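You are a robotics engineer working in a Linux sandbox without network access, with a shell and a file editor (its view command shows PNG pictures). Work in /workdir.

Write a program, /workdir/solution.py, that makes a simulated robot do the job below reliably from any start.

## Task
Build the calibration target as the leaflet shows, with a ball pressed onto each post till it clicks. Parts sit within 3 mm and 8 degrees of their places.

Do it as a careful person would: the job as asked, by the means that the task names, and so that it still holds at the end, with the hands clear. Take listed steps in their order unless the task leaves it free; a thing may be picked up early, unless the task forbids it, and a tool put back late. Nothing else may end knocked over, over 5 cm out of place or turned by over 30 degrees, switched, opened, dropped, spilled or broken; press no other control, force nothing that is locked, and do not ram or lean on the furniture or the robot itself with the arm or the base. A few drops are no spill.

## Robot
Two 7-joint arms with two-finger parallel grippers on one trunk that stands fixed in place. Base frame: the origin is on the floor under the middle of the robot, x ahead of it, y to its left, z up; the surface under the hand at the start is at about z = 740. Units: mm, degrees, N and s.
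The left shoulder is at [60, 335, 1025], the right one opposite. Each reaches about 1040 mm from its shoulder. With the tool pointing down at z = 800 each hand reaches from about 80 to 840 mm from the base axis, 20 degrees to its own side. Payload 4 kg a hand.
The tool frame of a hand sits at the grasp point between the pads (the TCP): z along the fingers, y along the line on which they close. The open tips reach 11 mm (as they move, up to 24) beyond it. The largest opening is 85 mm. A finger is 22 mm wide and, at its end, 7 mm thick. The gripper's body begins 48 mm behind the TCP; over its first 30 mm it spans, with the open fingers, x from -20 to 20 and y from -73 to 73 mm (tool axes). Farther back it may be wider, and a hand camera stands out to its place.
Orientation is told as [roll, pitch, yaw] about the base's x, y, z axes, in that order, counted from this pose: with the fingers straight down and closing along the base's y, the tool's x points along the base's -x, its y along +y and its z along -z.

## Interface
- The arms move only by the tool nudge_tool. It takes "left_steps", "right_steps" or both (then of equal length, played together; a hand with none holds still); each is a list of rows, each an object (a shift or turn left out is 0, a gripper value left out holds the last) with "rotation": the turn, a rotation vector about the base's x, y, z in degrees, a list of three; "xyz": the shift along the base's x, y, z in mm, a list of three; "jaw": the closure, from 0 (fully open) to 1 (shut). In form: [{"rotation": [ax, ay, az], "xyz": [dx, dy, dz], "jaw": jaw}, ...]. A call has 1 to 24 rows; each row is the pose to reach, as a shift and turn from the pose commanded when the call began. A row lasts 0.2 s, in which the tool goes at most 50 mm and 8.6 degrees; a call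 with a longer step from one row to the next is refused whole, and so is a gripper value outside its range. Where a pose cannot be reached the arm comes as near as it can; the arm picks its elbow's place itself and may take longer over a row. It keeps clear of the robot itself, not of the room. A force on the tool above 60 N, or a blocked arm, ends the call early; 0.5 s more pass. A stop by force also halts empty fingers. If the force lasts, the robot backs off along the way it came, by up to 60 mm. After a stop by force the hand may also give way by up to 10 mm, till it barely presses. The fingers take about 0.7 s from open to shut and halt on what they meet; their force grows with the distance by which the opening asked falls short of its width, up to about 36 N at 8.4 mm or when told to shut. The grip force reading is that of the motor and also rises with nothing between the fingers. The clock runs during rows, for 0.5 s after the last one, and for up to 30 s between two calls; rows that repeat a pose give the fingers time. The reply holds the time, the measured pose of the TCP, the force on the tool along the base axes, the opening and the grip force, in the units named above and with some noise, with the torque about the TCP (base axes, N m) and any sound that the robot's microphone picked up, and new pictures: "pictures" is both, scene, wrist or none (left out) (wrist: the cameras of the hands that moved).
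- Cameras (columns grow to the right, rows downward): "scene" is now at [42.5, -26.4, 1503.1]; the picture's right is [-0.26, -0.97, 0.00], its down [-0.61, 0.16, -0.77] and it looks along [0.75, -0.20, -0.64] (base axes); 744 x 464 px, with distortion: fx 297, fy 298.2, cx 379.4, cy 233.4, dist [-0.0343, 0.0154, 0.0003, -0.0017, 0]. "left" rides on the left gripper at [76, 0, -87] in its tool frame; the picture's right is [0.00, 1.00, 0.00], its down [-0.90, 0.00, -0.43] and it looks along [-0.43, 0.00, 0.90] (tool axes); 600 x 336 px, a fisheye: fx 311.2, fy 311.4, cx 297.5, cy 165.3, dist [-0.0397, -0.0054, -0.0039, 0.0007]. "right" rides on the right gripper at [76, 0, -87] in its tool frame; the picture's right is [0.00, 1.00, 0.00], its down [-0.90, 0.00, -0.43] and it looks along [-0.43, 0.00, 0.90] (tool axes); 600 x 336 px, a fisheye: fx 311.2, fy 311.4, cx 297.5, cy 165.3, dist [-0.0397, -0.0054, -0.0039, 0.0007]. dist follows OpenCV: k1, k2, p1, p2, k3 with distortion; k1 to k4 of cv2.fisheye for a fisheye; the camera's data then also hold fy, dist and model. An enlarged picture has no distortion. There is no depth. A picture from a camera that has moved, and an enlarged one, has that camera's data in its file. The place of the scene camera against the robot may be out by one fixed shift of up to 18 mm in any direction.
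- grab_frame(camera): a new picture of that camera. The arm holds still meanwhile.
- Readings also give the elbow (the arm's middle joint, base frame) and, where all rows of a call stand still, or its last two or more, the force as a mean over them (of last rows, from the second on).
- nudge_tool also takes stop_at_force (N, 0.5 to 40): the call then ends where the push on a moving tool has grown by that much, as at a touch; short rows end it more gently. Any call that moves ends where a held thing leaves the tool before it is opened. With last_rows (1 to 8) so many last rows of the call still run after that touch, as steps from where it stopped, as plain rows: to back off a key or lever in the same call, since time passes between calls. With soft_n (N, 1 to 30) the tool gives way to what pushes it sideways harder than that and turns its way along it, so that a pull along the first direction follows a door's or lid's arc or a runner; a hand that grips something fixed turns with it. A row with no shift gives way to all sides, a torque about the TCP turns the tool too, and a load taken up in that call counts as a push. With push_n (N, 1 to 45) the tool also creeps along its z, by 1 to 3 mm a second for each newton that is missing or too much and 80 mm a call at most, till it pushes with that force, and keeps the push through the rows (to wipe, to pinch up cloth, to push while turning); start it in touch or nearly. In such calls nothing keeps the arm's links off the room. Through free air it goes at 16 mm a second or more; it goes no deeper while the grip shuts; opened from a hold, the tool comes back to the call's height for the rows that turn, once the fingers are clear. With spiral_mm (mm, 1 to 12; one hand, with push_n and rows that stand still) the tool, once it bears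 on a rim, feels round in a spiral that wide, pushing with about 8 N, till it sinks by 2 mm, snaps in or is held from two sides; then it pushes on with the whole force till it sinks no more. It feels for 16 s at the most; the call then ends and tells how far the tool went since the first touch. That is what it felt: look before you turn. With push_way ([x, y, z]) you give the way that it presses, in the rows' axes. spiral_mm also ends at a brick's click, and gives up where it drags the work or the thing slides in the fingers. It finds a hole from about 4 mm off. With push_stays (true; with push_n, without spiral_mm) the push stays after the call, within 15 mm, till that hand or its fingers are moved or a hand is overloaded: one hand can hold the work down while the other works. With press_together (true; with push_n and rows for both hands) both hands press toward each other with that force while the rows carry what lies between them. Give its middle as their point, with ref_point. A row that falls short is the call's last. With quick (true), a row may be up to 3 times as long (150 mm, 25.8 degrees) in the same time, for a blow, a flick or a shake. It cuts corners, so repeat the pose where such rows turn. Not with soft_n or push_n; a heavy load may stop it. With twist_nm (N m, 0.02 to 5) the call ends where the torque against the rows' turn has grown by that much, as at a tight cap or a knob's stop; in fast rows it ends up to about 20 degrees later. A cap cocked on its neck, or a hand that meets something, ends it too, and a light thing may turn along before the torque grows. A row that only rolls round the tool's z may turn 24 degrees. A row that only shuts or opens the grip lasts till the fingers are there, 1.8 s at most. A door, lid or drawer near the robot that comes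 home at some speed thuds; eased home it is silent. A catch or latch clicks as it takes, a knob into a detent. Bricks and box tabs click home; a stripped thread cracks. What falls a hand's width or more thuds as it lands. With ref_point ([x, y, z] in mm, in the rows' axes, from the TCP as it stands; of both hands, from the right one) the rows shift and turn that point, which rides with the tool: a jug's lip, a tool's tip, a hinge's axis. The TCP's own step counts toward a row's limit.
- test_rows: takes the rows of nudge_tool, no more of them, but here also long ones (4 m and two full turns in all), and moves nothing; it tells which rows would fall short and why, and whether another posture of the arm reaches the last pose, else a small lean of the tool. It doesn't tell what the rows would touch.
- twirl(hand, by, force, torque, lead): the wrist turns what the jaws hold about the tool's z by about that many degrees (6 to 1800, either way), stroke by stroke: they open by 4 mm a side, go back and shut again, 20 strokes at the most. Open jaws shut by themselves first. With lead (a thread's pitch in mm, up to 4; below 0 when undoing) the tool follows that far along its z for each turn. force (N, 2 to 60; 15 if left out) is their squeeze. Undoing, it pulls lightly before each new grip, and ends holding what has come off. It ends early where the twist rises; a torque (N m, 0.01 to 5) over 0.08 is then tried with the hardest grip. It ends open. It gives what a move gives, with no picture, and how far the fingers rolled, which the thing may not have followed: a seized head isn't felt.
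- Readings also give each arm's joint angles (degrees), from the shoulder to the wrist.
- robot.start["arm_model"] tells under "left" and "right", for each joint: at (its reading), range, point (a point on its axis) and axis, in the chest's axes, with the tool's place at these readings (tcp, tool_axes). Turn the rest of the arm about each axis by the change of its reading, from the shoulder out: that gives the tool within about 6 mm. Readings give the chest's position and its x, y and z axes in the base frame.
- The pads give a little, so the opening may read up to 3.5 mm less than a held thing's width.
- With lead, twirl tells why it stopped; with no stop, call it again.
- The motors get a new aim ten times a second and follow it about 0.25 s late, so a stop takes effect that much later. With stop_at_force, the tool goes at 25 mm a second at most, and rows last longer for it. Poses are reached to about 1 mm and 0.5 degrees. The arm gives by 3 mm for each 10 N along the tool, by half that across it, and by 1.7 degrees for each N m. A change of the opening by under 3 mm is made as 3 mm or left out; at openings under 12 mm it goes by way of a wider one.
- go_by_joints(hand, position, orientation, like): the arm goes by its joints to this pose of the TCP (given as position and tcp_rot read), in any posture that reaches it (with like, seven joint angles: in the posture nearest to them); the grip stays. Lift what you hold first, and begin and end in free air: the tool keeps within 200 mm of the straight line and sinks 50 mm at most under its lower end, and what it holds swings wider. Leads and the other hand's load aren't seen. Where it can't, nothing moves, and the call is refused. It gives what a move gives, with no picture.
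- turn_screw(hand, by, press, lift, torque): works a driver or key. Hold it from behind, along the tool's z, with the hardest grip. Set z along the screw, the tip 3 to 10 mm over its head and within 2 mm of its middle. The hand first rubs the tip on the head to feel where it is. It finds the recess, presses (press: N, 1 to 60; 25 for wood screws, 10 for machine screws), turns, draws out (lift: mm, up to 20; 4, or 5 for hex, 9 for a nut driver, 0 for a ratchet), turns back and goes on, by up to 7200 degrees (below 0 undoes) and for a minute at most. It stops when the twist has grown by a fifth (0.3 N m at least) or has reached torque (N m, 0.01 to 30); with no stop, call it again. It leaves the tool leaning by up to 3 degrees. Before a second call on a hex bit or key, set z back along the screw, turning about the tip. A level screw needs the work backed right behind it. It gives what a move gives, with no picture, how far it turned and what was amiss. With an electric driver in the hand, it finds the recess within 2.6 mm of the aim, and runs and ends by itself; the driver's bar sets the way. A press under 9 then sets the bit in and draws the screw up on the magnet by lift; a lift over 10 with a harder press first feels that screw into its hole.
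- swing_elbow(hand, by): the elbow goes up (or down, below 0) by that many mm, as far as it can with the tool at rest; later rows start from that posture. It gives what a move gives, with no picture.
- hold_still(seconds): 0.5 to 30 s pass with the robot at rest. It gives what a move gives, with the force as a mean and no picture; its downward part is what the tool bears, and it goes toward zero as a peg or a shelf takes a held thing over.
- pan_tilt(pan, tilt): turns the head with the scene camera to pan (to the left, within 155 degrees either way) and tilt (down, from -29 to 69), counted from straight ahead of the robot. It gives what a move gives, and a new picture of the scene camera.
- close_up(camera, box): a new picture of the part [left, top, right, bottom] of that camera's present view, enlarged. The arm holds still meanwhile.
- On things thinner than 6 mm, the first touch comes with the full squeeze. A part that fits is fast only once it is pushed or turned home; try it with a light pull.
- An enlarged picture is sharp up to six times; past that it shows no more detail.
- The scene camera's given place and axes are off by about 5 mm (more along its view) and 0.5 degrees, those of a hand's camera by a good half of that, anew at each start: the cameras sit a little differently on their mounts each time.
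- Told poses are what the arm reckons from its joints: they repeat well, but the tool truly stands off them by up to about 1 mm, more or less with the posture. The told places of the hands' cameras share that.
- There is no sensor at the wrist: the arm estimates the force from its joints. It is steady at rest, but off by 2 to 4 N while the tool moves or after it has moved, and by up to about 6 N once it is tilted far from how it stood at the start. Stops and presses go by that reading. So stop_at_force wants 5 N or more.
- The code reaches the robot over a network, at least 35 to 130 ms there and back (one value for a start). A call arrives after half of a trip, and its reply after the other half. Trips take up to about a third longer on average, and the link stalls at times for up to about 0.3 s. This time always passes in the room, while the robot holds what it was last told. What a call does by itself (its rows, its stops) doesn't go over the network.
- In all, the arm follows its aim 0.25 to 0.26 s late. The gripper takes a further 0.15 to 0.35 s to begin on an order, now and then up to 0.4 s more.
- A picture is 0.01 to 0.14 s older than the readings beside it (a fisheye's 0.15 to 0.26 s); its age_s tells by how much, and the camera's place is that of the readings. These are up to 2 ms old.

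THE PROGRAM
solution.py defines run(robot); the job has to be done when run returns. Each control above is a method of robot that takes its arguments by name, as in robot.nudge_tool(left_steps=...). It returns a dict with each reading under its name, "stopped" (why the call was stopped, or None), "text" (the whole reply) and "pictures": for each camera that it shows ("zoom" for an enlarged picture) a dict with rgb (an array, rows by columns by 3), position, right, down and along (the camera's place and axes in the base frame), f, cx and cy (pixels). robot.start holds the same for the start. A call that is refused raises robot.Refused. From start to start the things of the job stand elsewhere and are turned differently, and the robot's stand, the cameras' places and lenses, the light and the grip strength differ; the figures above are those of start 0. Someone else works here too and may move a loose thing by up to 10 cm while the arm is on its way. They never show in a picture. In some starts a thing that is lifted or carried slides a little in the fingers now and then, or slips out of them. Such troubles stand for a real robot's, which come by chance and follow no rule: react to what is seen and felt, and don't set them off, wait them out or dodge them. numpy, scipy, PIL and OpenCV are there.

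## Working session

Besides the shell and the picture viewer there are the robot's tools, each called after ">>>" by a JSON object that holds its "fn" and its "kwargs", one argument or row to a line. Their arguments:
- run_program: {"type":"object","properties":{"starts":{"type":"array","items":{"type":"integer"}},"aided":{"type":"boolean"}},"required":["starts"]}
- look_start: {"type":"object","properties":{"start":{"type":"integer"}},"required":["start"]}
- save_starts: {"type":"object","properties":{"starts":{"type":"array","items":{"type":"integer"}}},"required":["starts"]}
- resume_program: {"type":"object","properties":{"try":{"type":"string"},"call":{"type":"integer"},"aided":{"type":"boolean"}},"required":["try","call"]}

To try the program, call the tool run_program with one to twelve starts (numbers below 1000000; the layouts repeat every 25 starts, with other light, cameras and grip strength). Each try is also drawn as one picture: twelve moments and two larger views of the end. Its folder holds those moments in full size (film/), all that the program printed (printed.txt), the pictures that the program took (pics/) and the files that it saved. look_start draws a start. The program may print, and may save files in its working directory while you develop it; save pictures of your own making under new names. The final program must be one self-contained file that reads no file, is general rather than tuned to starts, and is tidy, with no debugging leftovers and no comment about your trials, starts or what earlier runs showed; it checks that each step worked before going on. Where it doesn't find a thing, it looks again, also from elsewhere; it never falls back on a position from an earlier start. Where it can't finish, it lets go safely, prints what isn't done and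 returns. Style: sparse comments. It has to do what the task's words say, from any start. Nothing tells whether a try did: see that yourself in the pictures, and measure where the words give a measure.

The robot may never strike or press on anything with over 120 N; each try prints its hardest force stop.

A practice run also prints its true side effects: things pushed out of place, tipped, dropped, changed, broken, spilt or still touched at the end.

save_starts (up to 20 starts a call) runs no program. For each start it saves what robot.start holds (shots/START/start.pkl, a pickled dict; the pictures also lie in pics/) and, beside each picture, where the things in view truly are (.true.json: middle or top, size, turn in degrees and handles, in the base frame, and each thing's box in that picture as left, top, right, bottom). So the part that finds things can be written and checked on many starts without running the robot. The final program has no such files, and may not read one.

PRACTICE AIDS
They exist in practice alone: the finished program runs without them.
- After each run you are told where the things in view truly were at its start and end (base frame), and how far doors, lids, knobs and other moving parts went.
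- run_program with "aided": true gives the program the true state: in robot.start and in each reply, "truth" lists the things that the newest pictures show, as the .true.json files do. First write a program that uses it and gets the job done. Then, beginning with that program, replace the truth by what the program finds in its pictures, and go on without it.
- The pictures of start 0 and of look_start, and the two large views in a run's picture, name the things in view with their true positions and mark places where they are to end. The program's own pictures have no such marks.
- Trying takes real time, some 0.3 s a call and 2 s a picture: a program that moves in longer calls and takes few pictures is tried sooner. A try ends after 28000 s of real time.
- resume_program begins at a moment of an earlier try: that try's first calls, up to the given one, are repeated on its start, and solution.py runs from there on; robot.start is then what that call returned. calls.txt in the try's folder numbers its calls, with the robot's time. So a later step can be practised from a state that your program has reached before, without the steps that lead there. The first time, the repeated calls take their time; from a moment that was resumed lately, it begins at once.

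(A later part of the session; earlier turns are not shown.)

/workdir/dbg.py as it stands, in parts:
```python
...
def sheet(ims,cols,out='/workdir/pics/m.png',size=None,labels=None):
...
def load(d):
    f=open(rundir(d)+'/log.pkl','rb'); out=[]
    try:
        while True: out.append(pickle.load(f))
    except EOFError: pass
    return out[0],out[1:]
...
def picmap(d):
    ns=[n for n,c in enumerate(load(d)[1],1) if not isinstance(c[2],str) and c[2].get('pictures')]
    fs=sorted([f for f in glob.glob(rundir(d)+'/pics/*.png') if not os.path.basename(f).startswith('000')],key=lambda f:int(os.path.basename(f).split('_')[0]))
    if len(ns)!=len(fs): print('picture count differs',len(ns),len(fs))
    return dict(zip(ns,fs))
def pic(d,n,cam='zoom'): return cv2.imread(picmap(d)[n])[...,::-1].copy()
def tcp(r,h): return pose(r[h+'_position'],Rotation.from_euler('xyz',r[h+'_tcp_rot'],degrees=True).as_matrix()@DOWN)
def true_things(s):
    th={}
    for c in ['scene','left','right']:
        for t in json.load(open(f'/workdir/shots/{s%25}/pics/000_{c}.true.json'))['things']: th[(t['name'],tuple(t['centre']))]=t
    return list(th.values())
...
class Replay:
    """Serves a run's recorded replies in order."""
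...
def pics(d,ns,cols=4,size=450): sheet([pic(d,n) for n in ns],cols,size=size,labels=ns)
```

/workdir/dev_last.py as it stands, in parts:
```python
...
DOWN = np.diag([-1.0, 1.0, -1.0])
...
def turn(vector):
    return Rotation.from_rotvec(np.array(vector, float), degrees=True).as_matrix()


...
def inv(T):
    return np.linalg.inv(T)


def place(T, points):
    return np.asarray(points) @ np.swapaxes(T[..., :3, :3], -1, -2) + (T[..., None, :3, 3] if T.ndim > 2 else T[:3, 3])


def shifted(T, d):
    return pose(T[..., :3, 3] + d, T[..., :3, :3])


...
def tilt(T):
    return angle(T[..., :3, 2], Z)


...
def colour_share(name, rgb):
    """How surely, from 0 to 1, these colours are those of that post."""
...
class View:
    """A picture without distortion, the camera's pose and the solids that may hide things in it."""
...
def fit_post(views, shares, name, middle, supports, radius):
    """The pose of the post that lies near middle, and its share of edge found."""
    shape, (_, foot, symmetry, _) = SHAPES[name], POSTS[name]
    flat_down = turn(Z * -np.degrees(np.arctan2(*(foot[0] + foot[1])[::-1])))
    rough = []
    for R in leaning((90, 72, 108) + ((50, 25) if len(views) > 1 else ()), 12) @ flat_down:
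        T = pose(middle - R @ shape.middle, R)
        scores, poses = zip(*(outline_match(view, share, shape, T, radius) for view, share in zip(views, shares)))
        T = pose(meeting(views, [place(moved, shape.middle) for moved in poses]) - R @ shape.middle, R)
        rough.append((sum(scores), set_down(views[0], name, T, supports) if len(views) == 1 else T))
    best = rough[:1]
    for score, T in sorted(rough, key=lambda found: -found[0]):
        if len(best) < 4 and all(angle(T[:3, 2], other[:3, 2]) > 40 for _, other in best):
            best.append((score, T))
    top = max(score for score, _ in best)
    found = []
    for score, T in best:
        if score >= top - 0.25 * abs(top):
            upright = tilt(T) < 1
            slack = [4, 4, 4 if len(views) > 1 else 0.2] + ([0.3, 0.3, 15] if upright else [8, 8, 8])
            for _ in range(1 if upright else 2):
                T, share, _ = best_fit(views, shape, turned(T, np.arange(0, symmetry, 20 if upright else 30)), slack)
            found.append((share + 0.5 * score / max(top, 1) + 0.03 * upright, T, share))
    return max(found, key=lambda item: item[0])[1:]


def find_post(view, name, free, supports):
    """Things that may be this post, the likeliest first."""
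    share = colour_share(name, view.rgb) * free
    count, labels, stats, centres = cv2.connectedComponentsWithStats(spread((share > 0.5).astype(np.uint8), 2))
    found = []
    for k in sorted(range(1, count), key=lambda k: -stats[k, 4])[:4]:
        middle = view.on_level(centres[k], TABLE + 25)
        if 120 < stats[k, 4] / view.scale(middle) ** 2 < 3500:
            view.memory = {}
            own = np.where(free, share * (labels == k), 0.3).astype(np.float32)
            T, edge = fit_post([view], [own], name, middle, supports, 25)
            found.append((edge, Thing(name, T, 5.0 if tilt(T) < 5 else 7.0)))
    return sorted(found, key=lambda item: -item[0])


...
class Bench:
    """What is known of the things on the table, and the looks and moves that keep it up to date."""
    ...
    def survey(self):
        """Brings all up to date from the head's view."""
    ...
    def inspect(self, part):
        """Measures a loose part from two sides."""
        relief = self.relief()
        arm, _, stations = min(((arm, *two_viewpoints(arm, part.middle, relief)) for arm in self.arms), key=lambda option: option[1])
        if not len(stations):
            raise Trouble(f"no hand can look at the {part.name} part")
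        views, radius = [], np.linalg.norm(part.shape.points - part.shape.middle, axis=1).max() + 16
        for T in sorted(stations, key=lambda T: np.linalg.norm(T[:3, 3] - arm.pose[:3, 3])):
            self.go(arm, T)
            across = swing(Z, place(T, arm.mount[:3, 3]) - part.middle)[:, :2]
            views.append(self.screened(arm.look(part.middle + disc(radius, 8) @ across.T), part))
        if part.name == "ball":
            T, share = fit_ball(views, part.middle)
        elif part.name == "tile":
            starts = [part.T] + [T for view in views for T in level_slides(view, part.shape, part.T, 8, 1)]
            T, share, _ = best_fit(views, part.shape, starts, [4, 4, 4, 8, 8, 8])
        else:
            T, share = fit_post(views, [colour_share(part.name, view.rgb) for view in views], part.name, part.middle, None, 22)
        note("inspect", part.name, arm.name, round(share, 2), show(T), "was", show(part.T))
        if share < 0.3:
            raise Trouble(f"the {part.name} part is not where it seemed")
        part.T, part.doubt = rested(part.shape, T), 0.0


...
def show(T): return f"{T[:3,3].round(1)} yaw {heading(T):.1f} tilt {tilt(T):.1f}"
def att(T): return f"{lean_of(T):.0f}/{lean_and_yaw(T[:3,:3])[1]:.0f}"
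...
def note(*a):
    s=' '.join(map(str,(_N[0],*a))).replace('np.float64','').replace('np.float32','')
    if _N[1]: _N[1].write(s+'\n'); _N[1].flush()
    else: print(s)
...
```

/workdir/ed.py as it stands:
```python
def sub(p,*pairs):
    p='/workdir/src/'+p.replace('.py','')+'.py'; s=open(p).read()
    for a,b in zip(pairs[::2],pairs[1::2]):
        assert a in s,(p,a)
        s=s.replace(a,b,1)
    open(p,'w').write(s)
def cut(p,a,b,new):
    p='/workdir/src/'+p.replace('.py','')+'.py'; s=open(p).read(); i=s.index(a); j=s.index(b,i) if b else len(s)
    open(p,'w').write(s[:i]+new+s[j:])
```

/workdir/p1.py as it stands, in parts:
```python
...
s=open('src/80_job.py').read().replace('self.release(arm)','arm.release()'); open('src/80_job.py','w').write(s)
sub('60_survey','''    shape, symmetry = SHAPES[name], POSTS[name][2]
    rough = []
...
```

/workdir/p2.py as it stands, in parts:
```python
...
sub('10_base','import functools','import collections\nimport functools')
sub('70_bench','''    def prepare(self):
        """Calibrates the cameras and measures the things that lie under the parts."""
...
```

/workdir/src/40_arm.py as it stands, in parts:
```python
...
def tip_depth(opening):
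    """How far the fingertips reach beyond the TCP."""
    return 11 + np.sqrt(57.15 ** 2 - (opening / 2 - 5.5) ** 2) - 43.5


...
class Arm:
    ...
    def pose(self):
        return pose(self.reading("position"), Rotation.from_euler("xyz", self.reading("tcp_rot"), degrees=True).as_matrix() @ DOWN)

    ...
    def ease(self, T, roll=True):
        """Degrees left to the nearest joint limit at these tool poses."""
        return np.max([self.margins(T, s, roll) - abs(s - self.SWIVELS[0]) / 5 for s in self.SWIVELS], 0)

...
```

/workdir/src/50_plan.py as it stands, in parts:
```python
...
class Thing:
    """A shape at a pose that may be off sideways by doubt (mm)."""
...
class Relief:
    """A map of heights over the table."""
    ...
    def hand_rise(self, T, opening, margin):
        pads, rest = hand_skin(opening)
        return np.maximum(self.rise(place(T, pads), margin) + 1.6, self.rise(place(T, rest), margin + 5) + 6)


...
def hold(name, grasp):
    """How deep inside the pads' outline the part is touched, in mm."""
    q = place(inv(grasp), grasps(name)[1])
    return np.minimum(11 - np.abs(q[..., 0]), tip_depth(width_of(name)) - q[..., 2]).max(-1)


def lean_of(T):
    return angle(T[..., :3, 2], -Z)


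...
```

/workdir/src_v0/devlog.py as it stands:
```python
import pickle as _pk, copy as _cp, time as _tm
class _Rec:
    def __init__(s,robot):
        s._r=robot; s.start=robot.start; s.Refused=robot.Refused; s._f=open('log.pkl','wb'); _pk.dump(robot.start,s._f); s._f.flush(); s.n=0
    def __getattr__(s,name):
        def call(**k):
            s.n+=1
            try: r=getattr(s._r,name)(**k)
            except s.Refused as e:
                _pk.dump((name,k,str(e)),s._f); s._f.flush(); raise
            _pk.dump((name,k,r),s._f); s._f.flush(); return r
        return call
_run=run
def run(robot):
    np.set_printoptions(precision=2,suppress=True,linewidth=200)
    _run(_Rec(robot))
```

```bash
cd /workdir && python3 - <<'E'
exec(open('dbg.py').read())
for t in true_things(22): print({k:v for k,v in t.items() if k in('name','centre','turn','size','tilt','rotation')})
s,c=load('013_start22')
print([(n,x[0]) for n,x in enumerate(c,1)][78:92])
ims=[pic('013_start22',n) for n in (82,83,88,91) if n in picmap('013_start22')]
print([n for n in picmap('013_start22') if 78<n<93])
ns=[n for n in picmap('013_start22') if 80<n<93]
sheet([pic('013_start22',n) for n in ns],3,size=600,labels=ns)
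E
```

```text
{'name': 'socket plate', 'centre': [624.0, 131.0, 751.0], 'size': [176.0, 120.0, 22.0], 'tilt': 0}
{'name': 'red post', 'centre': [631.0, 437.0, 770.0], 'size': [16.0, 16.0, 42.0], 'tilt': 0}
{'name': 'yellow post', 'centre': [766.0, 533.0, 748.0], 'size': [21.0, 18.0, 58.0], 'tilt': 94}
{'name': 'green post', 'centre': [480.0, 410.0, 777.0], 'size': [21.0, 24.0, 74.0], 'tilt': 0}
{'name': 'blue post', 'centre': [722.0, 333.0, 794.0], 'size': [20.0, 20.0, 90.0], 'tilt': 0}
{'name': 'chequered tile', 'centre': [681.0, -316.0, 756.0], 'size': [44.0, 44.0, 18.0], 'tilt': 17}
{'name': 'white gauge ball', 'centre': [686.0, -27.0, 753.0], 'size': [28.0, 28.0, 26.0], 'tilt': 106}
{'name': 'white gauge ball', 'centre': [650.0, -15.0, 753.0], 'size': [28.0, 28.0, 26.0], 'tilt': 0}
{'name': 'white gauge ball', 'centre': [778.0, 237.0, 753.0], 'size': [28.0, 28.0, 26.0], 'tilt': 0}
{'name': 'white gauge ball', 'centre': [772.0, -223.0, 762.0], 'size': [28.0, 28.0, 26.0], 'tilt': 0}
{'name': 'ball board', 'centre': [686.0, -199.0, 747.0], 'size': [220.0, 220.0, 15.0], 'tilt': 0}
{'name': 'post board', 'centre': [674.0, 385.0, 748.0], 'size': [220.0, 220.0, 17.0], 'tilt': 0}
[(79, 'close_up'), (80, 'nudge_tool'), (81, 'hold_still'), (82, 'close_up'), (83, 'close_up'), (84, 'close_up'), (85, 'close_up'), (86, 'nudge_tool'), (87, 'hold_still'), (88, 'close_up'), (89, 'nudge_tool'), (90, 'hold_still'), (91, 'close_up'), (92, 'nudge_tool')]
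[79, 82, 83, 84, 85, 88, 91]
```

View /workdir/pics/m.png

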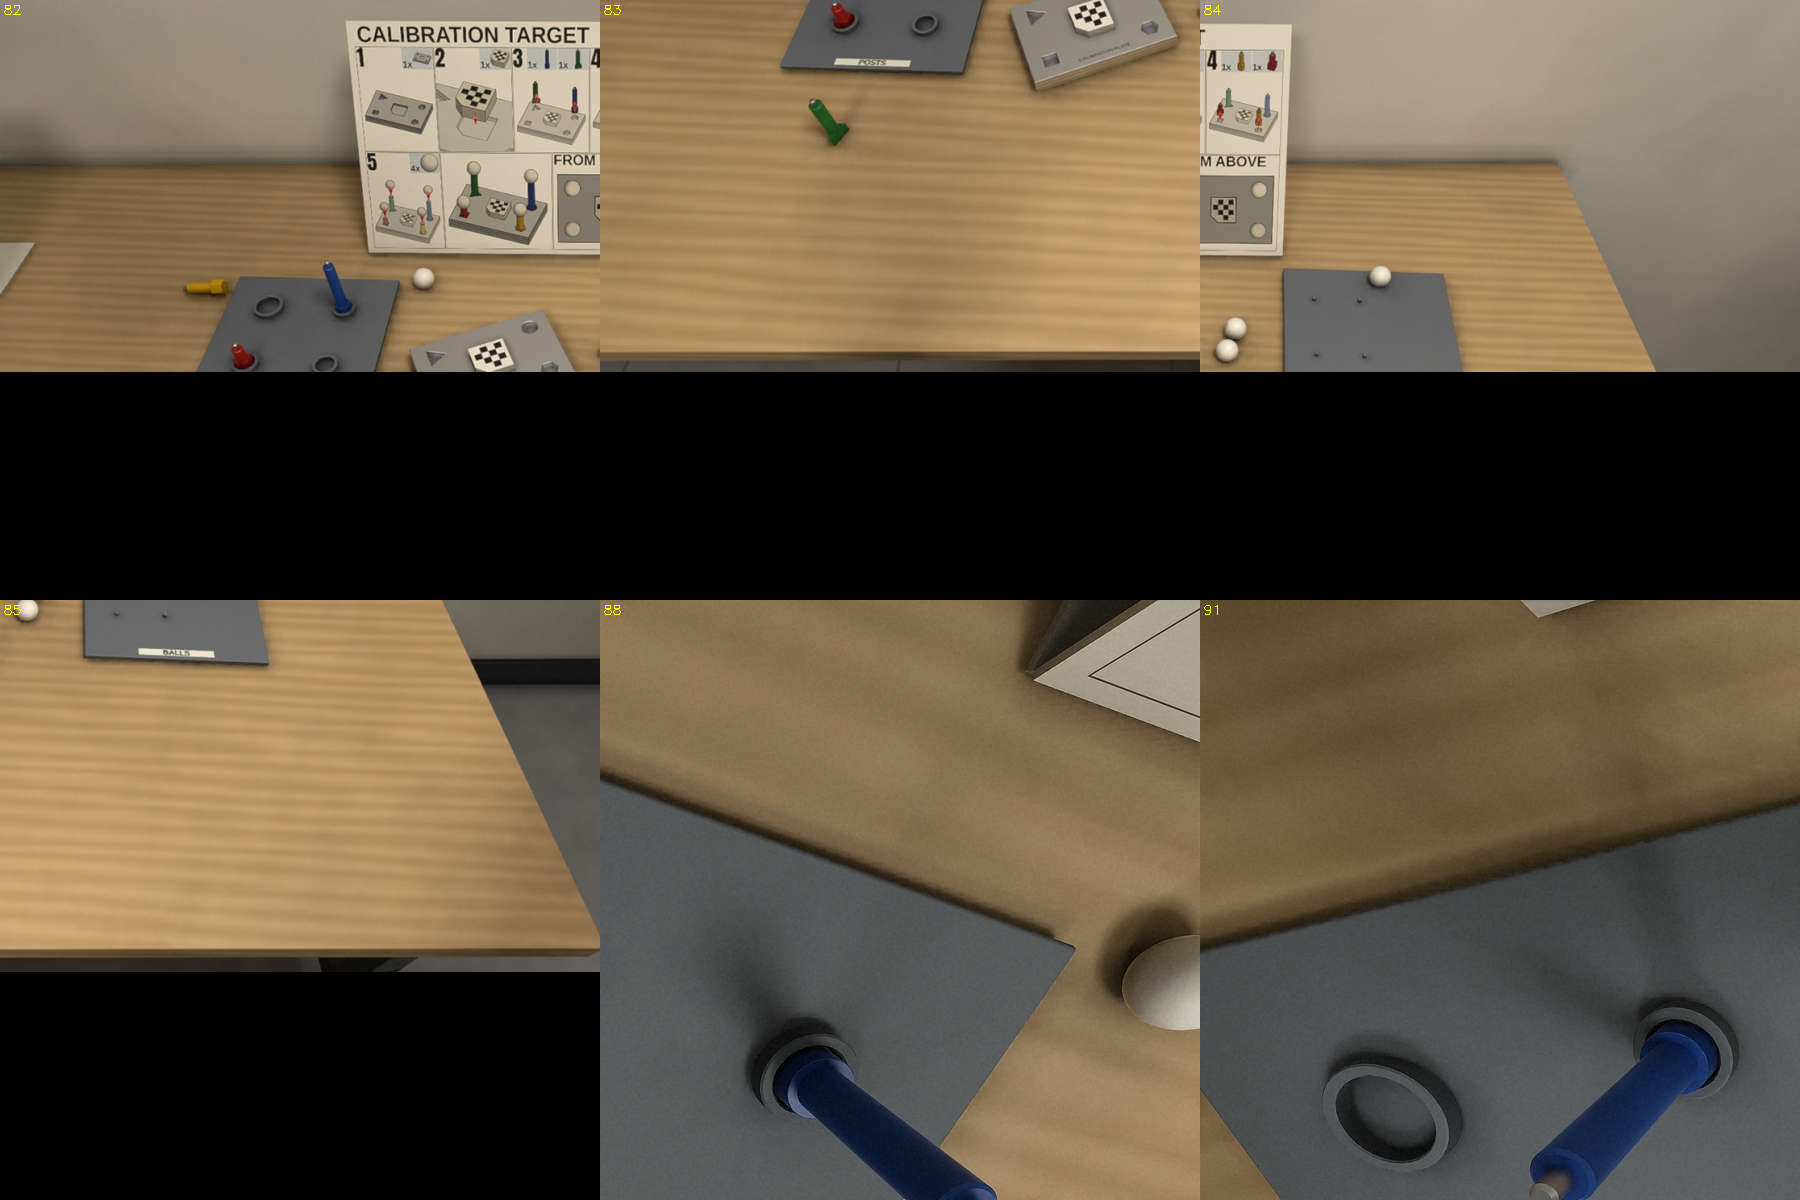

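```bash
cd /workdir && python3 - <<'E'
exec(open('ed.py').read())
sub('60_survey',
'''    """The pose of the post that lies near middle, and its share of edge found."""''',
'''    """Poses that the post near middle may have, with their share of edge found, the likeliest first."""''',
'''            found.append((share + 0.5 * score / max(top, 1) + 0.03 * upright, T, share))
    return max(found, key=lambda item: item[0])[1:]''',
'''            found.append((share + 0.5 * score / max(top, 1) + 0.03 * upright, T, share))
    note("   hyp", name, [(round(a, 2), round(tilt(T)), round(b, 2), place(T, shape.middle).round().tolist()) for a, T, b in found])
    return [item[1:] for item in sorted(found, key=lambda item: -item[0])]''',
'T, edge = fit_post([view], [own], name, middle, supports, 25)','T, edge = fit_post([view], [own], name, middle, supports, 25)[0]')
sub('70_bench','part.name, part.middle, None, 22)','part.name, part.middle, None, 22)[0]')
E
cat > t1.py <<'E'
exec(open('dbg.py').read())
import io,contextlib
def first(d):
    b=Bench(Replay(d))
    b.survey(); return b
for d in sys.argv[1:]:
    f=io.StringIO()
    with contextlib.redirect_stdout(f):
        try: first(d)
        except End: print('END')
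    print(d); print('\n'.join(l[:230] for l in f.getvalue().split('\n') if 'hyp' in l or 'END' in l))
    print([(t['name'][:3],t['centre'],t['tilt']) for t in true_things(int(d.split('start')[1])) if t['name'].endswith('post')])
E
python3 t1.py 013_start22 013_start9 013_start0 013_start1 013_start13 013_start15 013_start17 013_start19
```

```text
013_start22
39    hyp blue [(1.06, 0, 0.53, [723.0, 332.0, 794.0]), (1.08, 87, 0.58, [762.0, 350.0, 759.0]), (0.81, 93, 0.35, [759.0, 348.0, 750.0])]
39    hyp green [(1.2, 0, 0.67, [480.0, 405.0, 777.0]), (1.08, 99, 0.62, [494.0, 418.0, 755.0]), (0.75, 75, 0.36, [486.0, 410.0, 758.0])]
39    hyp yellow [(1.04, 95, 0.54, [766.0, 529.0, 749.0]), (0.75, 80, 0.3, [757.0, 514.0, 758.0]), (0.75, 116, 0.31, [755.0, 512.0, 762.0])]
39    hyp red [(0.87, 0, 0.34, [632.0, 435.0, 770.0]), (0.85, 94, 0.37, [641.0, 441.0, 759.0]), (0.7, 74, 0.22, [632.0, 437.0, 763.0]), (0.68, 73, 0.26, [645.0, 434.0, 763.0])]
[('red', [631.0, 437.0, 770.0], 0), ('yel', [766.0, 533.0, 748.0], 94), ('gre', [480.0, 410.0, 777.0], 0), ('blu', [722.0, 333.0, 794.0], 0)]
013_start9
42    hyp blue [(1.09, 0, 0.57, [720.0, 315.0, 794.0]), (1.08, 86, 0.58, [760.0, 333.0, 759.0]), (0.81, 94, 0.36, [757.0, 332.0, 750.0])]
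42    hyp green [(0.87, 90, 0.37, [797.0, 297.0, 747.0]), (0.93, 60, 0.43, [787.0, 301.0, 758.0]), (0.86, 99, 0.39, [789.0, 300.0, 755.0])]
42    hyp yellow [(1.2, 0, 0.67, [495.0, 425.0, 769.0]), (1.07, 96, 0.6, [506.0, 435.0, 753.0]), (0.63, 71, 0.21, [492.0, 424.0, 758.0])]
42    hyp red [(0.89, 0, 0.36, [625.0, 415.0, 770.0]), (0.84, 93, 0.35, [634.0, 422.0, 759.0]), (0.68, 78, 0.21, [623.0, 416.0, 763.0]), (0.67, 74, 0.25, [638.0, 415.0, 763.0])]
[('red', [623.0, 415.0, 770.0], 0), ('yel', [494.0, 426.0, 769.0], 0), ('gre', [796.0, 305.0, 750.0], 90), ('blu', [718.0, 315.0, 794.0], 0)]
013_start0
33    hyp blue [(1.13, 0, 0.6, [719.0, 216.0, 794.0]), (0.96, 87, 0.54, [759.0, 229.0, 759.0]), (0.77, 92, 0.36, [756.0, 228.0, 750.0])]
33    hyp green [(1.15, 0, 0.62, [817.0, 262.0, 777.0]), (1.05, 89, 0.58, [846.0, 271.0, 747.0]), (0.82, 106, 0.38, [829.0, 266.0, 755.0])]
33    hyp yellow [(1.14, 0, 0.61, [780.0, -48.0, 769.0]), (0.72, 102, 0.22, [790.0, -49.0, 753.0]), (1.02, 99, 0.52, [793.0, -48.0, 753.0]), (0.93, 75, 0.51, [796.0, -49.0, 758.0])]
33    hyp red [(0.93, 0, 0.4, [624.0, 316.0, 770.0]), (0.83, 101, 0.36, [633.0, 323.0, 759.0]), (0.68, 80, 0.22, [621.0, 316.0, 763.0]), (0.7, 83, 0.29, [630.0, 326.0, 763.0])]
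[('red', [623.0, 315.0, 770.0], 0), ('yel', [779.0, -48.0, 769.0], 0), ('gre', [818.0, 264.0, 777.0], 0), ('blu', [718.0, 215.0, 794.0], 0)]
013_start1
34    hyp blue [(1.14, 0, 0.63, [713.0, 318.0, 794.0]), (1.05, 86, 0.55, [752.0, 335.0, 759.0]), (0.81, 93, 0.36, [749.0, 334.0, 750.0])]
34    hyp green [(1.07, 79, 0.57, [602.0, 180.0, 747.0]), (0.78, 94, 0.36, [599.0, 187.0, 747.0])]
34    hyp yellow [(1.1, 94, 0.6, [785.0, 474.0, 749.0]), (0.67, 86, 0.22, [775.0, 473.0, 749.0])]
34    hyp red [(0.92, 0, 0.39, [598.0, 394.0, 770.0]), (0.86, 100, 0.38, [608.0, 402.0, 759.0]), (0.67, 83, 0.21, [597.0, 396.0, 763.0]), (0.72, 76, 0.3, [610.0, 397.0, 763.0])]
[('red', [600.0, 393.0, 770.0], 0), ('yel', [787.0, 472.0, 748.0], 94), ('gre', [593.0, 174.0, 754.0], 75), ('blu', [714.0, 315.0, 794.0], 0)]
013_start13
43    hyp blue [(1.12, 0, 0.59, [666.0, 363.0, 794.0]), (0.99, 87, 0.56, [703.0, 384.0, 759.0]), (0.74, 93, 0.32, [701.0, 382.0, 750.0])]
43    hyp green [(1.16, 90, 0.66, [650.0, 569.0, 747.0]), (0.76, 89, 0.34, [652.0, 561.0, 747.0])]
43    hyp yellow [(1.07, 94, 0.57, [469.0, 311.0, 749.0]), (0.72, 97, 0.28, [481.0, 316.0, 749.0])]
43    hyp red [(0.9, 0, 0.37, [551.0, 437.0, 770.0]), (0.84, 100, 0.36, [559.0, 445.0, 759.0]), (0.7, 74, 0.22, [549.0, 436.0, 763.0]), (0.74, 77, 0.33, [559.0, 444.0, 763.0])]
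[('red', [550.0, 437.0, 770.0], 0), ('yel', [469.0, 313.0, 748.0], 94), ('gre', [652.0, 570.0, 745.0], 90), ('blu', [666.0, 363.0, 794.0], 0)]
013_start15
36    hyp blue [(1.11, 0, 0.58, [649.0, 170.0, 794.0]), (0.98, 92, 0.54, [686.0, 181.0, 759.0]), (0.71, 90, 0.3, [680.0, 179.0, 750.0])]
36    hyp green [(1.19, 89, 0.69, [441.0, 294.0, 747.0]), (0.85, 95, 0.41, [455.0, 294.0, 747.0])]
36    hyp yellow [(1.13, 0, 0.6, [711.0, 7.0, 769.0]), (1.0, 106, 0.5, [721.0, 7.0, 753.0]), (0.7, 72, 0.23, [709.0, 5.0, 758.0])]
36    hyp red [(0.94, 0, 0.41, [551.0, 264.0, 770.0]), (0.84, 108, 0.37, [558.0, 270.0, 759.0]), (0.69, 70, 0.24, [549.0, 260.0, 763.0]), (0.69, 77, 0.28, [561.0, 266.0, 763.0])]
[('red', [550.0, 266.0, 770.0], 0), ('yel', [714.0, 8.0, 769.0], 0), ('gre', [439.0, 294.0, 750.0], 90), ('blu', [651.0, 172.0, 794.0], 0)]
013_start17
37    hyp blue [(1.12, 0, 0.59, [704.0, 321.0, 794.0]), (1.07, 89, 0.57, [741.0, 338.0, 759.0]), (0.79, 91, 0.34, [738.0, 337.0, 750.0])]
37    hyp green [(1.2, 0, 0.7, [765.0, 35.0, 777.0]), (1.11, 88, 0.61, [797.0, 37.0, 747.0]), (0.8, 102, 0.36, [786.0, 36.0, 755.0])]
37    hyp yellow [(1.15, 0, 0.62, [733.0, 184.0, 769.0]), (1.03, 105, 0.53, [743.0, 186.0, 753.0]), (0.71, 74, 0.24, [732.0, 181.0, 758.0])]
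37    hyp red [(0.9, 0, 0.37, [609.0, 420.0, 770.0]), (0.84, 96, 0.35, [617.0, 426.0, 759.0]), (0.72, 70, 0.25, [607.0, 423.0, 763.0]), (0.69, 72, 0.28, [603.0, 409.0, 763.0])]
[('red', [609.0, 421.0, 770.0], 0), ('yel', [733.0, 184.0, 769.0], 0), ('gre', [763.0, 32.0, 777.0], 0), ('blu', [704.0, 321.0, 794.0], 0)]
013_start19
33    hyp blue [(1.11, 0, 0.58, [713.0, 232.0, 794.0]), (0.99, 90, 0.56, [752.0, 244.0, 759.0]), (0.73, 91, 0.31, [749.0, 243.0, 750.0])]
33    hyp green [(1.13, 0, 0.6, [668.0, 375.0, 786.0]), (1.06, 87, 0.61, [696.0, 390.0, 756.0]), (0.81, 92, 0.4, [687.0, 385.0, 756.0])]
33    hyp yellow [(1.02, 0, 0.49, [940.0, 293.0, 769.0]), (0.93, 86, 0.44, [961.0, 299.0, 749.0]), (0.7, 92, 0.24, [951.0, 294.0, 749.0])]
33    hyp red [(0.87, 0, 0.34, [607.0, 321.0, 770.0]), (0.85, 104, 0.36, [616.0, 327.0, 759.0]), (0.72, 75, 0.24, [606.0, 316.0, 763.0]), (0.72, 75, 0.31, [619.0, 319.0, 763.0])]
[('red', [607.0, 321.0, 770.0], 0), ('yel', [938.0, 293.0, 769.0], 0), ('gre', [671.0, 373.0, 786.0], 0), ('blu', [712.0, 232.0, 794.0], 0)]
```

```bash
cd /workdir && python3 - <<'E'
exec(open('ed.py').read())
sub('60_survey',
'''            found.append((share + 0.5 * score / max(top, 1) + 0.03 * upright, T, share))
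    note("   hyp", name, [(round(a, 2), round(tilt(T)), round(b, 2), place(T, shape.middle).round().tolist()) for a, T, b in found])
''','''            found.append((share + 0.5 * score / max(top, 1) + 0.03 * upright, T, share))
''',
'''            T, edge = fit_post([view], [own], name, middle, supports, 25)[0]
            found.append((edge, Thing(name, T, 5.0 if tilt(T) < 5 else 7.0)))
''','''            # A standing post looks much like one that lies pointing away; standing is the safer guess.
            for T, edge in fit_post([view], [own], name, middle, supports, 25)[:2]:
                found.append((edge + 0.1 * (tilt(T) < 5), Thing(name, T, 5.0 if tilt(T) < 5 else 7.0)))
''')
E
grep -v " go \|stays\|seated" runs/013_start9/notes.txt | cut -c1-200 | grep -A4 "==== green" | head -12; python3 - <<'E'
exec(open('/workdir/dbg.py').read())
pm=picmap('013_start9'); ns=[n for n in pm if 138<n<156]; print(ns)
pics('013_start9',[n for n in ns if pic('013_start9',n).shape[0]==600][:2],2,600)
E
```

```text
136 ==== green 1
142 inspect green left 0.68 [789.3 268.3 746.5] yaw -11.3 tilt 90.3 was [800.9 272.2 738.6] yaw 152.8 tilt 58.6
142 TROUBLE the green part cannot be gripped where it lies
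148 spot green [(0.49, [798.0, 305.0, 747.0], 90)]
148 spot yellow [(0.64, [495.0, 425.0, 769.0], 0)]
--
148 ==== green 2
154 inspect green left 0.68 [789.5 268.4 746.5] yaw -11.2 tilt 90.2 was [791.5 268.7 747.3] yaw -11.0 tilt 90.4
154 TROUBLE the green part cannot be gripped where it lies
160 spot green [(0.48, [790.0, 302.0, 755.0], 92)]
160 spot yellow [(0.66, [495.0, 425.0, 769.0], 0)]
--
[139, 142, 145, 146, 147, 148, 151, 154]
```

View /workdir/pics/m.png

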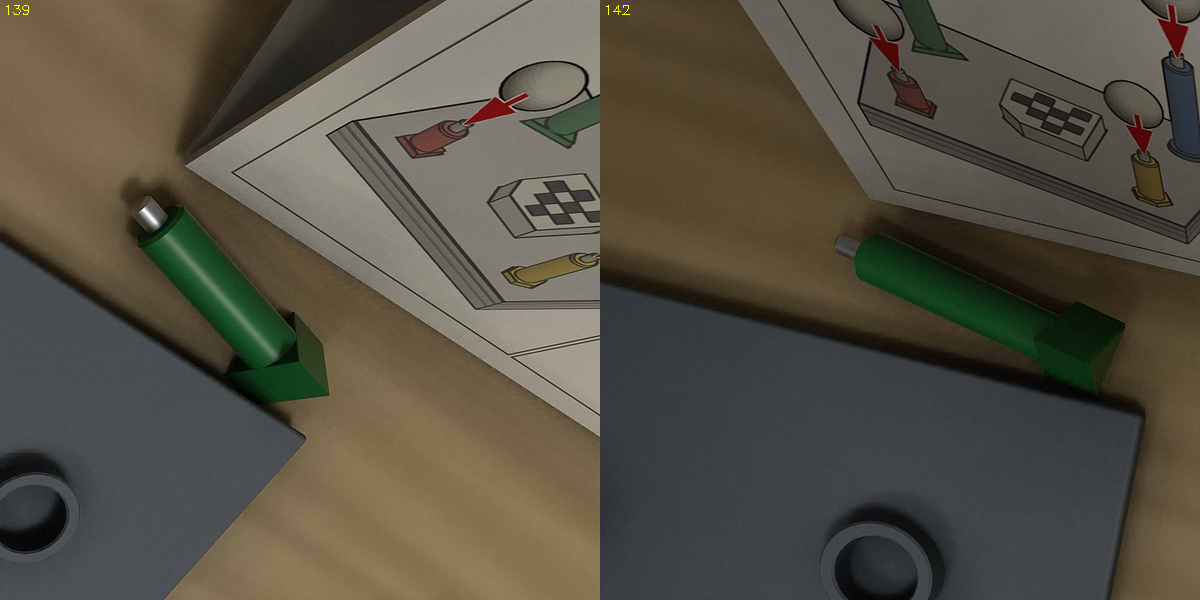

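```bash
cd /workdir && cat > t2.py <<'E'
exec(open('dbg.py').read())
b=Bench(Replay('013_start9')); b.survey()
part=[t for t in b.loose if t.name=='green'][0]
s,c=load('013_start9')
# pose from the inspection
b.link.robot.calls=c
views=[]
arm=b.arms[0]
for n in (139,142):
    r=c[n-1][2]; p=dict(r['pictures']['zoom']); p['rgb']=pic('013_start9',n)
    v=View(p,tcp(c[n-2][2],'left')@arm.mount); v.rgb*=arm.gains; views.append(v)
T,sh=fit_post(views,[colour_share('green',v.rgb) for v in views],'green',np.array([797,303,747.]),None,22)[0]
part.T=T; part.doubt=0
pickle.dump(([(t.name,t.T,t.doubt) for t in b.things()],b.ground,T),open('s9.pkl','wb'))
print(show(T),show(b.leaflet.T),[show(x.T) for x in b.boards])
E
python3 t2.py | tail -1; cat > t3.py <<'E'
exec(open('dbg.py').read())
th,ground,T=pickle.load(open('s9.pkl','rb'))
things=[Thing(*t) for t in th]; part=[t for t in things if t.name=='green'][0]
b=Bench(Replay('013_start9'))
R=Relief(things,ground)
for gap in (7.5,5,4,3,2.5):
  for h in (20,26,32,38,44,50,56,62):
    n=0;best=0
    poses=[]
    for lean in np.arange(-180,180,7.5):
        Rr=turn(Y*lean)@DOWN
        poses.append(pose(R=turn(np.arange(0,360,7.5)[:,None]*Z))@pose(Z*h-Rr[:,2]*(tip_depth(14)-7),Rr))
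    picks=part.T@np.concatenate(poses)
    picks=picks[(np.abs(picks[:,2,1])<0.3)&(lean_of(picks)<68)]
    picks=picks[b.arms[0].ease(picks)>6]
    op=14+2*gap
    picks=shifted(picks,np.maximum(R.hand_rise(picks,op,2),0)[:,None]*Z)
    hd=hold('green',inv(part.T)@picks)
    print(gap,h,len(picks),(hd>2.4).sum(),hd.max().round(1),end=' | ')
  print()
E
python3 t3.py
```

```text
[789.3 268.3 746.5] yaw -11.3 tilt 90.3 [828.8 126.3 740. ] yaw -88.4 tilt 0.0 ['[ 652.9 -149.7  740. ] yaw -90.9 tilt 0.0', '[670.  364.8 740. ] yaw -89.8 tilt 0.0']
7.5 20 42 0 -5.5 | 7.5 26 44 0 -4.9 | 7.5 32 44 0 -4.9 | 7.5 38 44 0 -4.9 | 7.5 44 46 0 -4.9 | 7.5 50 46 0 -5.0 | 7.5 56 44 0 -4.8 | 7.5 62 42 0 -7.9 | 
5 20 42 0 -5.2 | 5 26 44 0 -4.7 | 5 32 44 0 -4.7 | 5 38 44 0 -4.7 | 5 44 46 0 -4.3 | 5 50 46 0 -4.7 | 5 56 44 0 -4.0 | 5 62 42 0 -4.9 | 
4 20 42 0 -5.3 | 4 26 44 0 -4.6 | 4 32 44 0 -4.6 | 4 38 44 0 -4.8 | 4 44 46 0 -4.6 | 4 50 46 0 -4.8 | 4 56 44 0 -6.1 | 4 62 42 0 -6.3 | 
3 20 42 0 -5.2 | 3 26 44 0 -4.7 | 3 32 44 0 -4.5 | 3 38 44 0 -4.9 | 3 44 46 0 -4.7 | 3 50 46 0 -3.9 | 3 56 44 0 -5.2 | 3 62 42 0 -6.0 | 
2.5 20 42 0 -6.4 | 2.5 26 44 0 -5.1 | 2.5 32 44 0 -4.8 | 2.5 38 44 0 -4.8 | 2.5 44 46 0 -5.3 | 2.5 50 46 0 -4.6 | 2.5 56 44 0 -5.1 | 2.5 62 42 0 -5.6 | 
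```

```bash
cd /workdir && cat > t3.py <<'E'
exec(open('dbg.py').read())
th,ground,T=pickle.load(open('s9.pkl','rb'))
things=[Thing(*t) for t in th]; part=[t for t in things if t.name=='green'][0]
b=Bench(Replay('013_start9'))
print(place(part.T,np.array([[0,0,0],[0,0,74.]])))
for wo in ('','leaflet','post board','ground'):
 R=Relief([t for t in things if t.name!=wo],None if wo=='ground' else ground)
 for margin in (2,0):
  for gap in (7.5,3):
   print(wo,margin,gap,end=': ')
   for h in (26,38,44,50,56,62):
    poses=[]
    for lean in np.arange(-180,180,7.5):
        Rr=turn(Y*lean)@DOWN
        poses.append(pose(R=turn(np.arange(0,360,7.5)[:,None]*Z))@pose(Z*h-Rr[:,2]*(tip_depth(14)-7),Rr))
    picks=part.T@np.concatenate(poses)
    picks=picks[(np.abs(picks[:,2,1])<0.3)&(lean_of(picks)<68)]
    picks=picks[b.arms[0].ease(picks)>6]
    op=14+2*gap
    picks=shifted(picks,np.maximum(R.hand_rise(picks,op,margin),0)[:,None]*Z)
    hd=hold('green',inv(part.T)@picks)
    print(h,(hd>2.4).sum(),hd.max().round(1),att(picks[hd.argmax()]),picks[hd.argmax(),2,1].round(2),end=' | ')
   print()
E
python3 t3.py; grep -i leaflet runs/013_start9/printed.txt | head -3; cat shots/9/pics/000_scene.true.json | python3 -c "
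import json,sys
d=json.load(sys.stdin); print(d.keys()); [print(t) for t in d['things'] if 'green' in t['name'] or 'board' in t['name'] or 'leaf' in t['name']]"
```

```text
[[789.32 268.35 746.52]
 [803.58 340.96 746.19]]
 2 7.5: 26 0 -4.9 45/82 -0.13 | 38 0 -4.9 45/82 -0.13 | 44 0 -4.9 45/82 -0.13 | 50 0 -5.0 45/-98 0.13 | 56 0 -4.8 34/-105 0.26 | 62 0 -7.9 27/76 -0.26 | 
 2 3: 26 0 -4.7 31/-99 0.13 | 38 0 -4.9 45/-98 0.13 | 44 0 -4.7 38/82 -0.13 | 50 0 -3.9 53/83 -0.13 | 56 0 -5.2 53/-97 0.13 | 62 0 -6.0 11/-102 0.13 | 
 0 7.5: 26 0 -4.9 45/82 -0.13 | 38 0 -4.9 45/82 -0.13 | 44 0 -4.2 34/-105 0.26 | 50 0 -2.6 54/86 -0.26 | 56 0 -1.0 47/85 -0.26 | 62 0 -1.5 54/86 -0.26 | 
 0 3: 26 0 -4.4 45/82 -0.13 | 38 0 -4.0 61/-92 0.26 | 44 0 -0.5 53/83 -0.13 | 50 0 0.6 38/82 -0.13 | 56 0 1.9 11/-102 0.13 | 62 0 1.1 11/78 -0.13 | 
leaflet 2 7.5: 26 0 -4.9 45/82 -0.13 | 38 0 -4.9 45/82 -0.13 | 44 0 -4.9 45/82 -0.13 | 50 0 -5.0 45/-98 0.13 | 56 0 -4.8 34/-105 0.26 | 62 0 -5.2 53/83 -0.13 | 
leaflet 2 3: 26 0 -4.7 31/-99 0.13 | 38 0 -4.9 45/-98 0.13 | 44 0 -4.7 38/82 -0.13 | 50 0 -3.9 53/83 -0.13 | 56 0 -5.2 53/-97 0.13 | 62 0 -5.6 53/83 -0.13 | 
leaflet 0 7.5: 26 0 -4.9 45/82 -0.13 | 38 0 -4.9 45/82 -0.13 | 44 0 -4.2 34/-105 0.26 | 50 0 -2.6 54/86 -0.26 | 56 0 -1.0 47/85 -0.26 | 62 0 0.1 53/83 -0.13 | 
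leaflet 0 3: 26 0 -4.4 45/82 -0.13 | 38 0 -4.0 61/-92 0.26 | 44 0 -0.5 53/83 -0.13 | 50 0 0.6 38/82 -0.13 | 56 0 1.9 11/-102 0.13 | 62 0 1.1 11/78 -0.13 | 
post board 2 7.5: 26 0 1.4 45/82 -0.13 | 38 0 1.3 38/-98 0.13 | 44 0 -0.2 47/85 -0.26 | 50 0 -1.1 54/-94 0.26 | 56 0 -1.1 21/77 -0.26 | 62 0 -1.8 17/78 -0.26 | 
post board 2 3: 26 0 -3.4 31/81 -0.13 | 38 0 -4.9 45/-98 0.13 | 44 0 -3.6 38/82 -0.13 | 50 0 -3.9 53/83 -0.13 | 56 0 -5.2 53/-97 0.13 | 62 0 -6.0 11/-102 0.13 | 
post board 0 7.5: 26 0 1.4 45/82 -0.13 | 38 0 1.4 45/-98 0.13 | 44 0 1.3 45/-98 0.13 | 50 0 1.3 45/82 -0.13 | 56 0 -0.2 47/85 -0.26 | 62 0 -0.3 54/86 -0.26 | 
post board 0 3: 26 0 1.9 23/80 -0.13 | 38 0 1.8 38/-98 0.13 | 44 0 1.8 38/-98 0.13 | 50 0 2.0 17/78 -0.13 | 56 0 1.9 11/-102 0.13 | 62 0 1.1 11/78 -0.13 | 
ground 2 7.5: 26 0 -4.9 45/82 -0.13 | 38 0 -4.9 45/82 -0.13 | 44 0 -4.9 45/82 -0.13 | 50 0 -5.0 45/-98 0.13 | 56 0 -4.8 34/-105 0.26 | 62 0 -7.9 27/76 -0.26 | 
ground 2 3: 26 0 -4.7 31/-99 0.13 | 38 0 -4.9 45/-98 0.13 | 44 0 -4.7 38/82 -0.13 | 50 0 -3.9 53/83 -0.13 | 56 0 -5.2 53/-97 0.13 | 62 0 -6.0 11/-102 0.13 | 
ground 0 7.5: 26 0 -4.9 45/82 -0.13 | 38 0 -4.9 45/82 -0.13 | 44 0 -4.2 34/-105 0.26 | 50 0 -2.6 54/86 -0.26 | 56 0 -1.0 47/85 -0.26 | 62 0 -1.5 54/86 -0.26 | 
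ground 0 3: 26 0 -4.4 45/82 -0.13 | 38 0 -4.0 61/-92 0.26 | 44 0 -0.5 53/83 -0.13 | 50 0 0.6 38/82 -0.13 | 56 0 1.9 11/-102 0.13 | 62 0 1.1 11/78 -0.13 | 
dict_keys(['time_s', 'things'])
{'name': 'green post', 'centre': [796.0, 305.0, 750.0], 'size': [21.0, 24.0, 74.0], 'yaw': 79.0, 'tilt': 90, 'foot_top_z': [740.0, 761.0], 'box': [328, 189, 349, 198]}
{'name': 'ball board', 'centre': [653.0, -152.0, 747.0], 'size': [220.0, 220.0, 15.0], 'yaw': -91.0, 'tilt': 0, 'foot_top_z': [740.0, 755.0], 'box': [430, 211, 506, 277]}
{'name': 'post board', 'centre': [668.0, 365.0, 748.0], 'size': [220.0, 220.0, 17.0], 'yaw': -90.0, 'tilt': 0, 'foot_top_z': [740.0, 757.0], 'box': [267, 192, 350, 248]}
```

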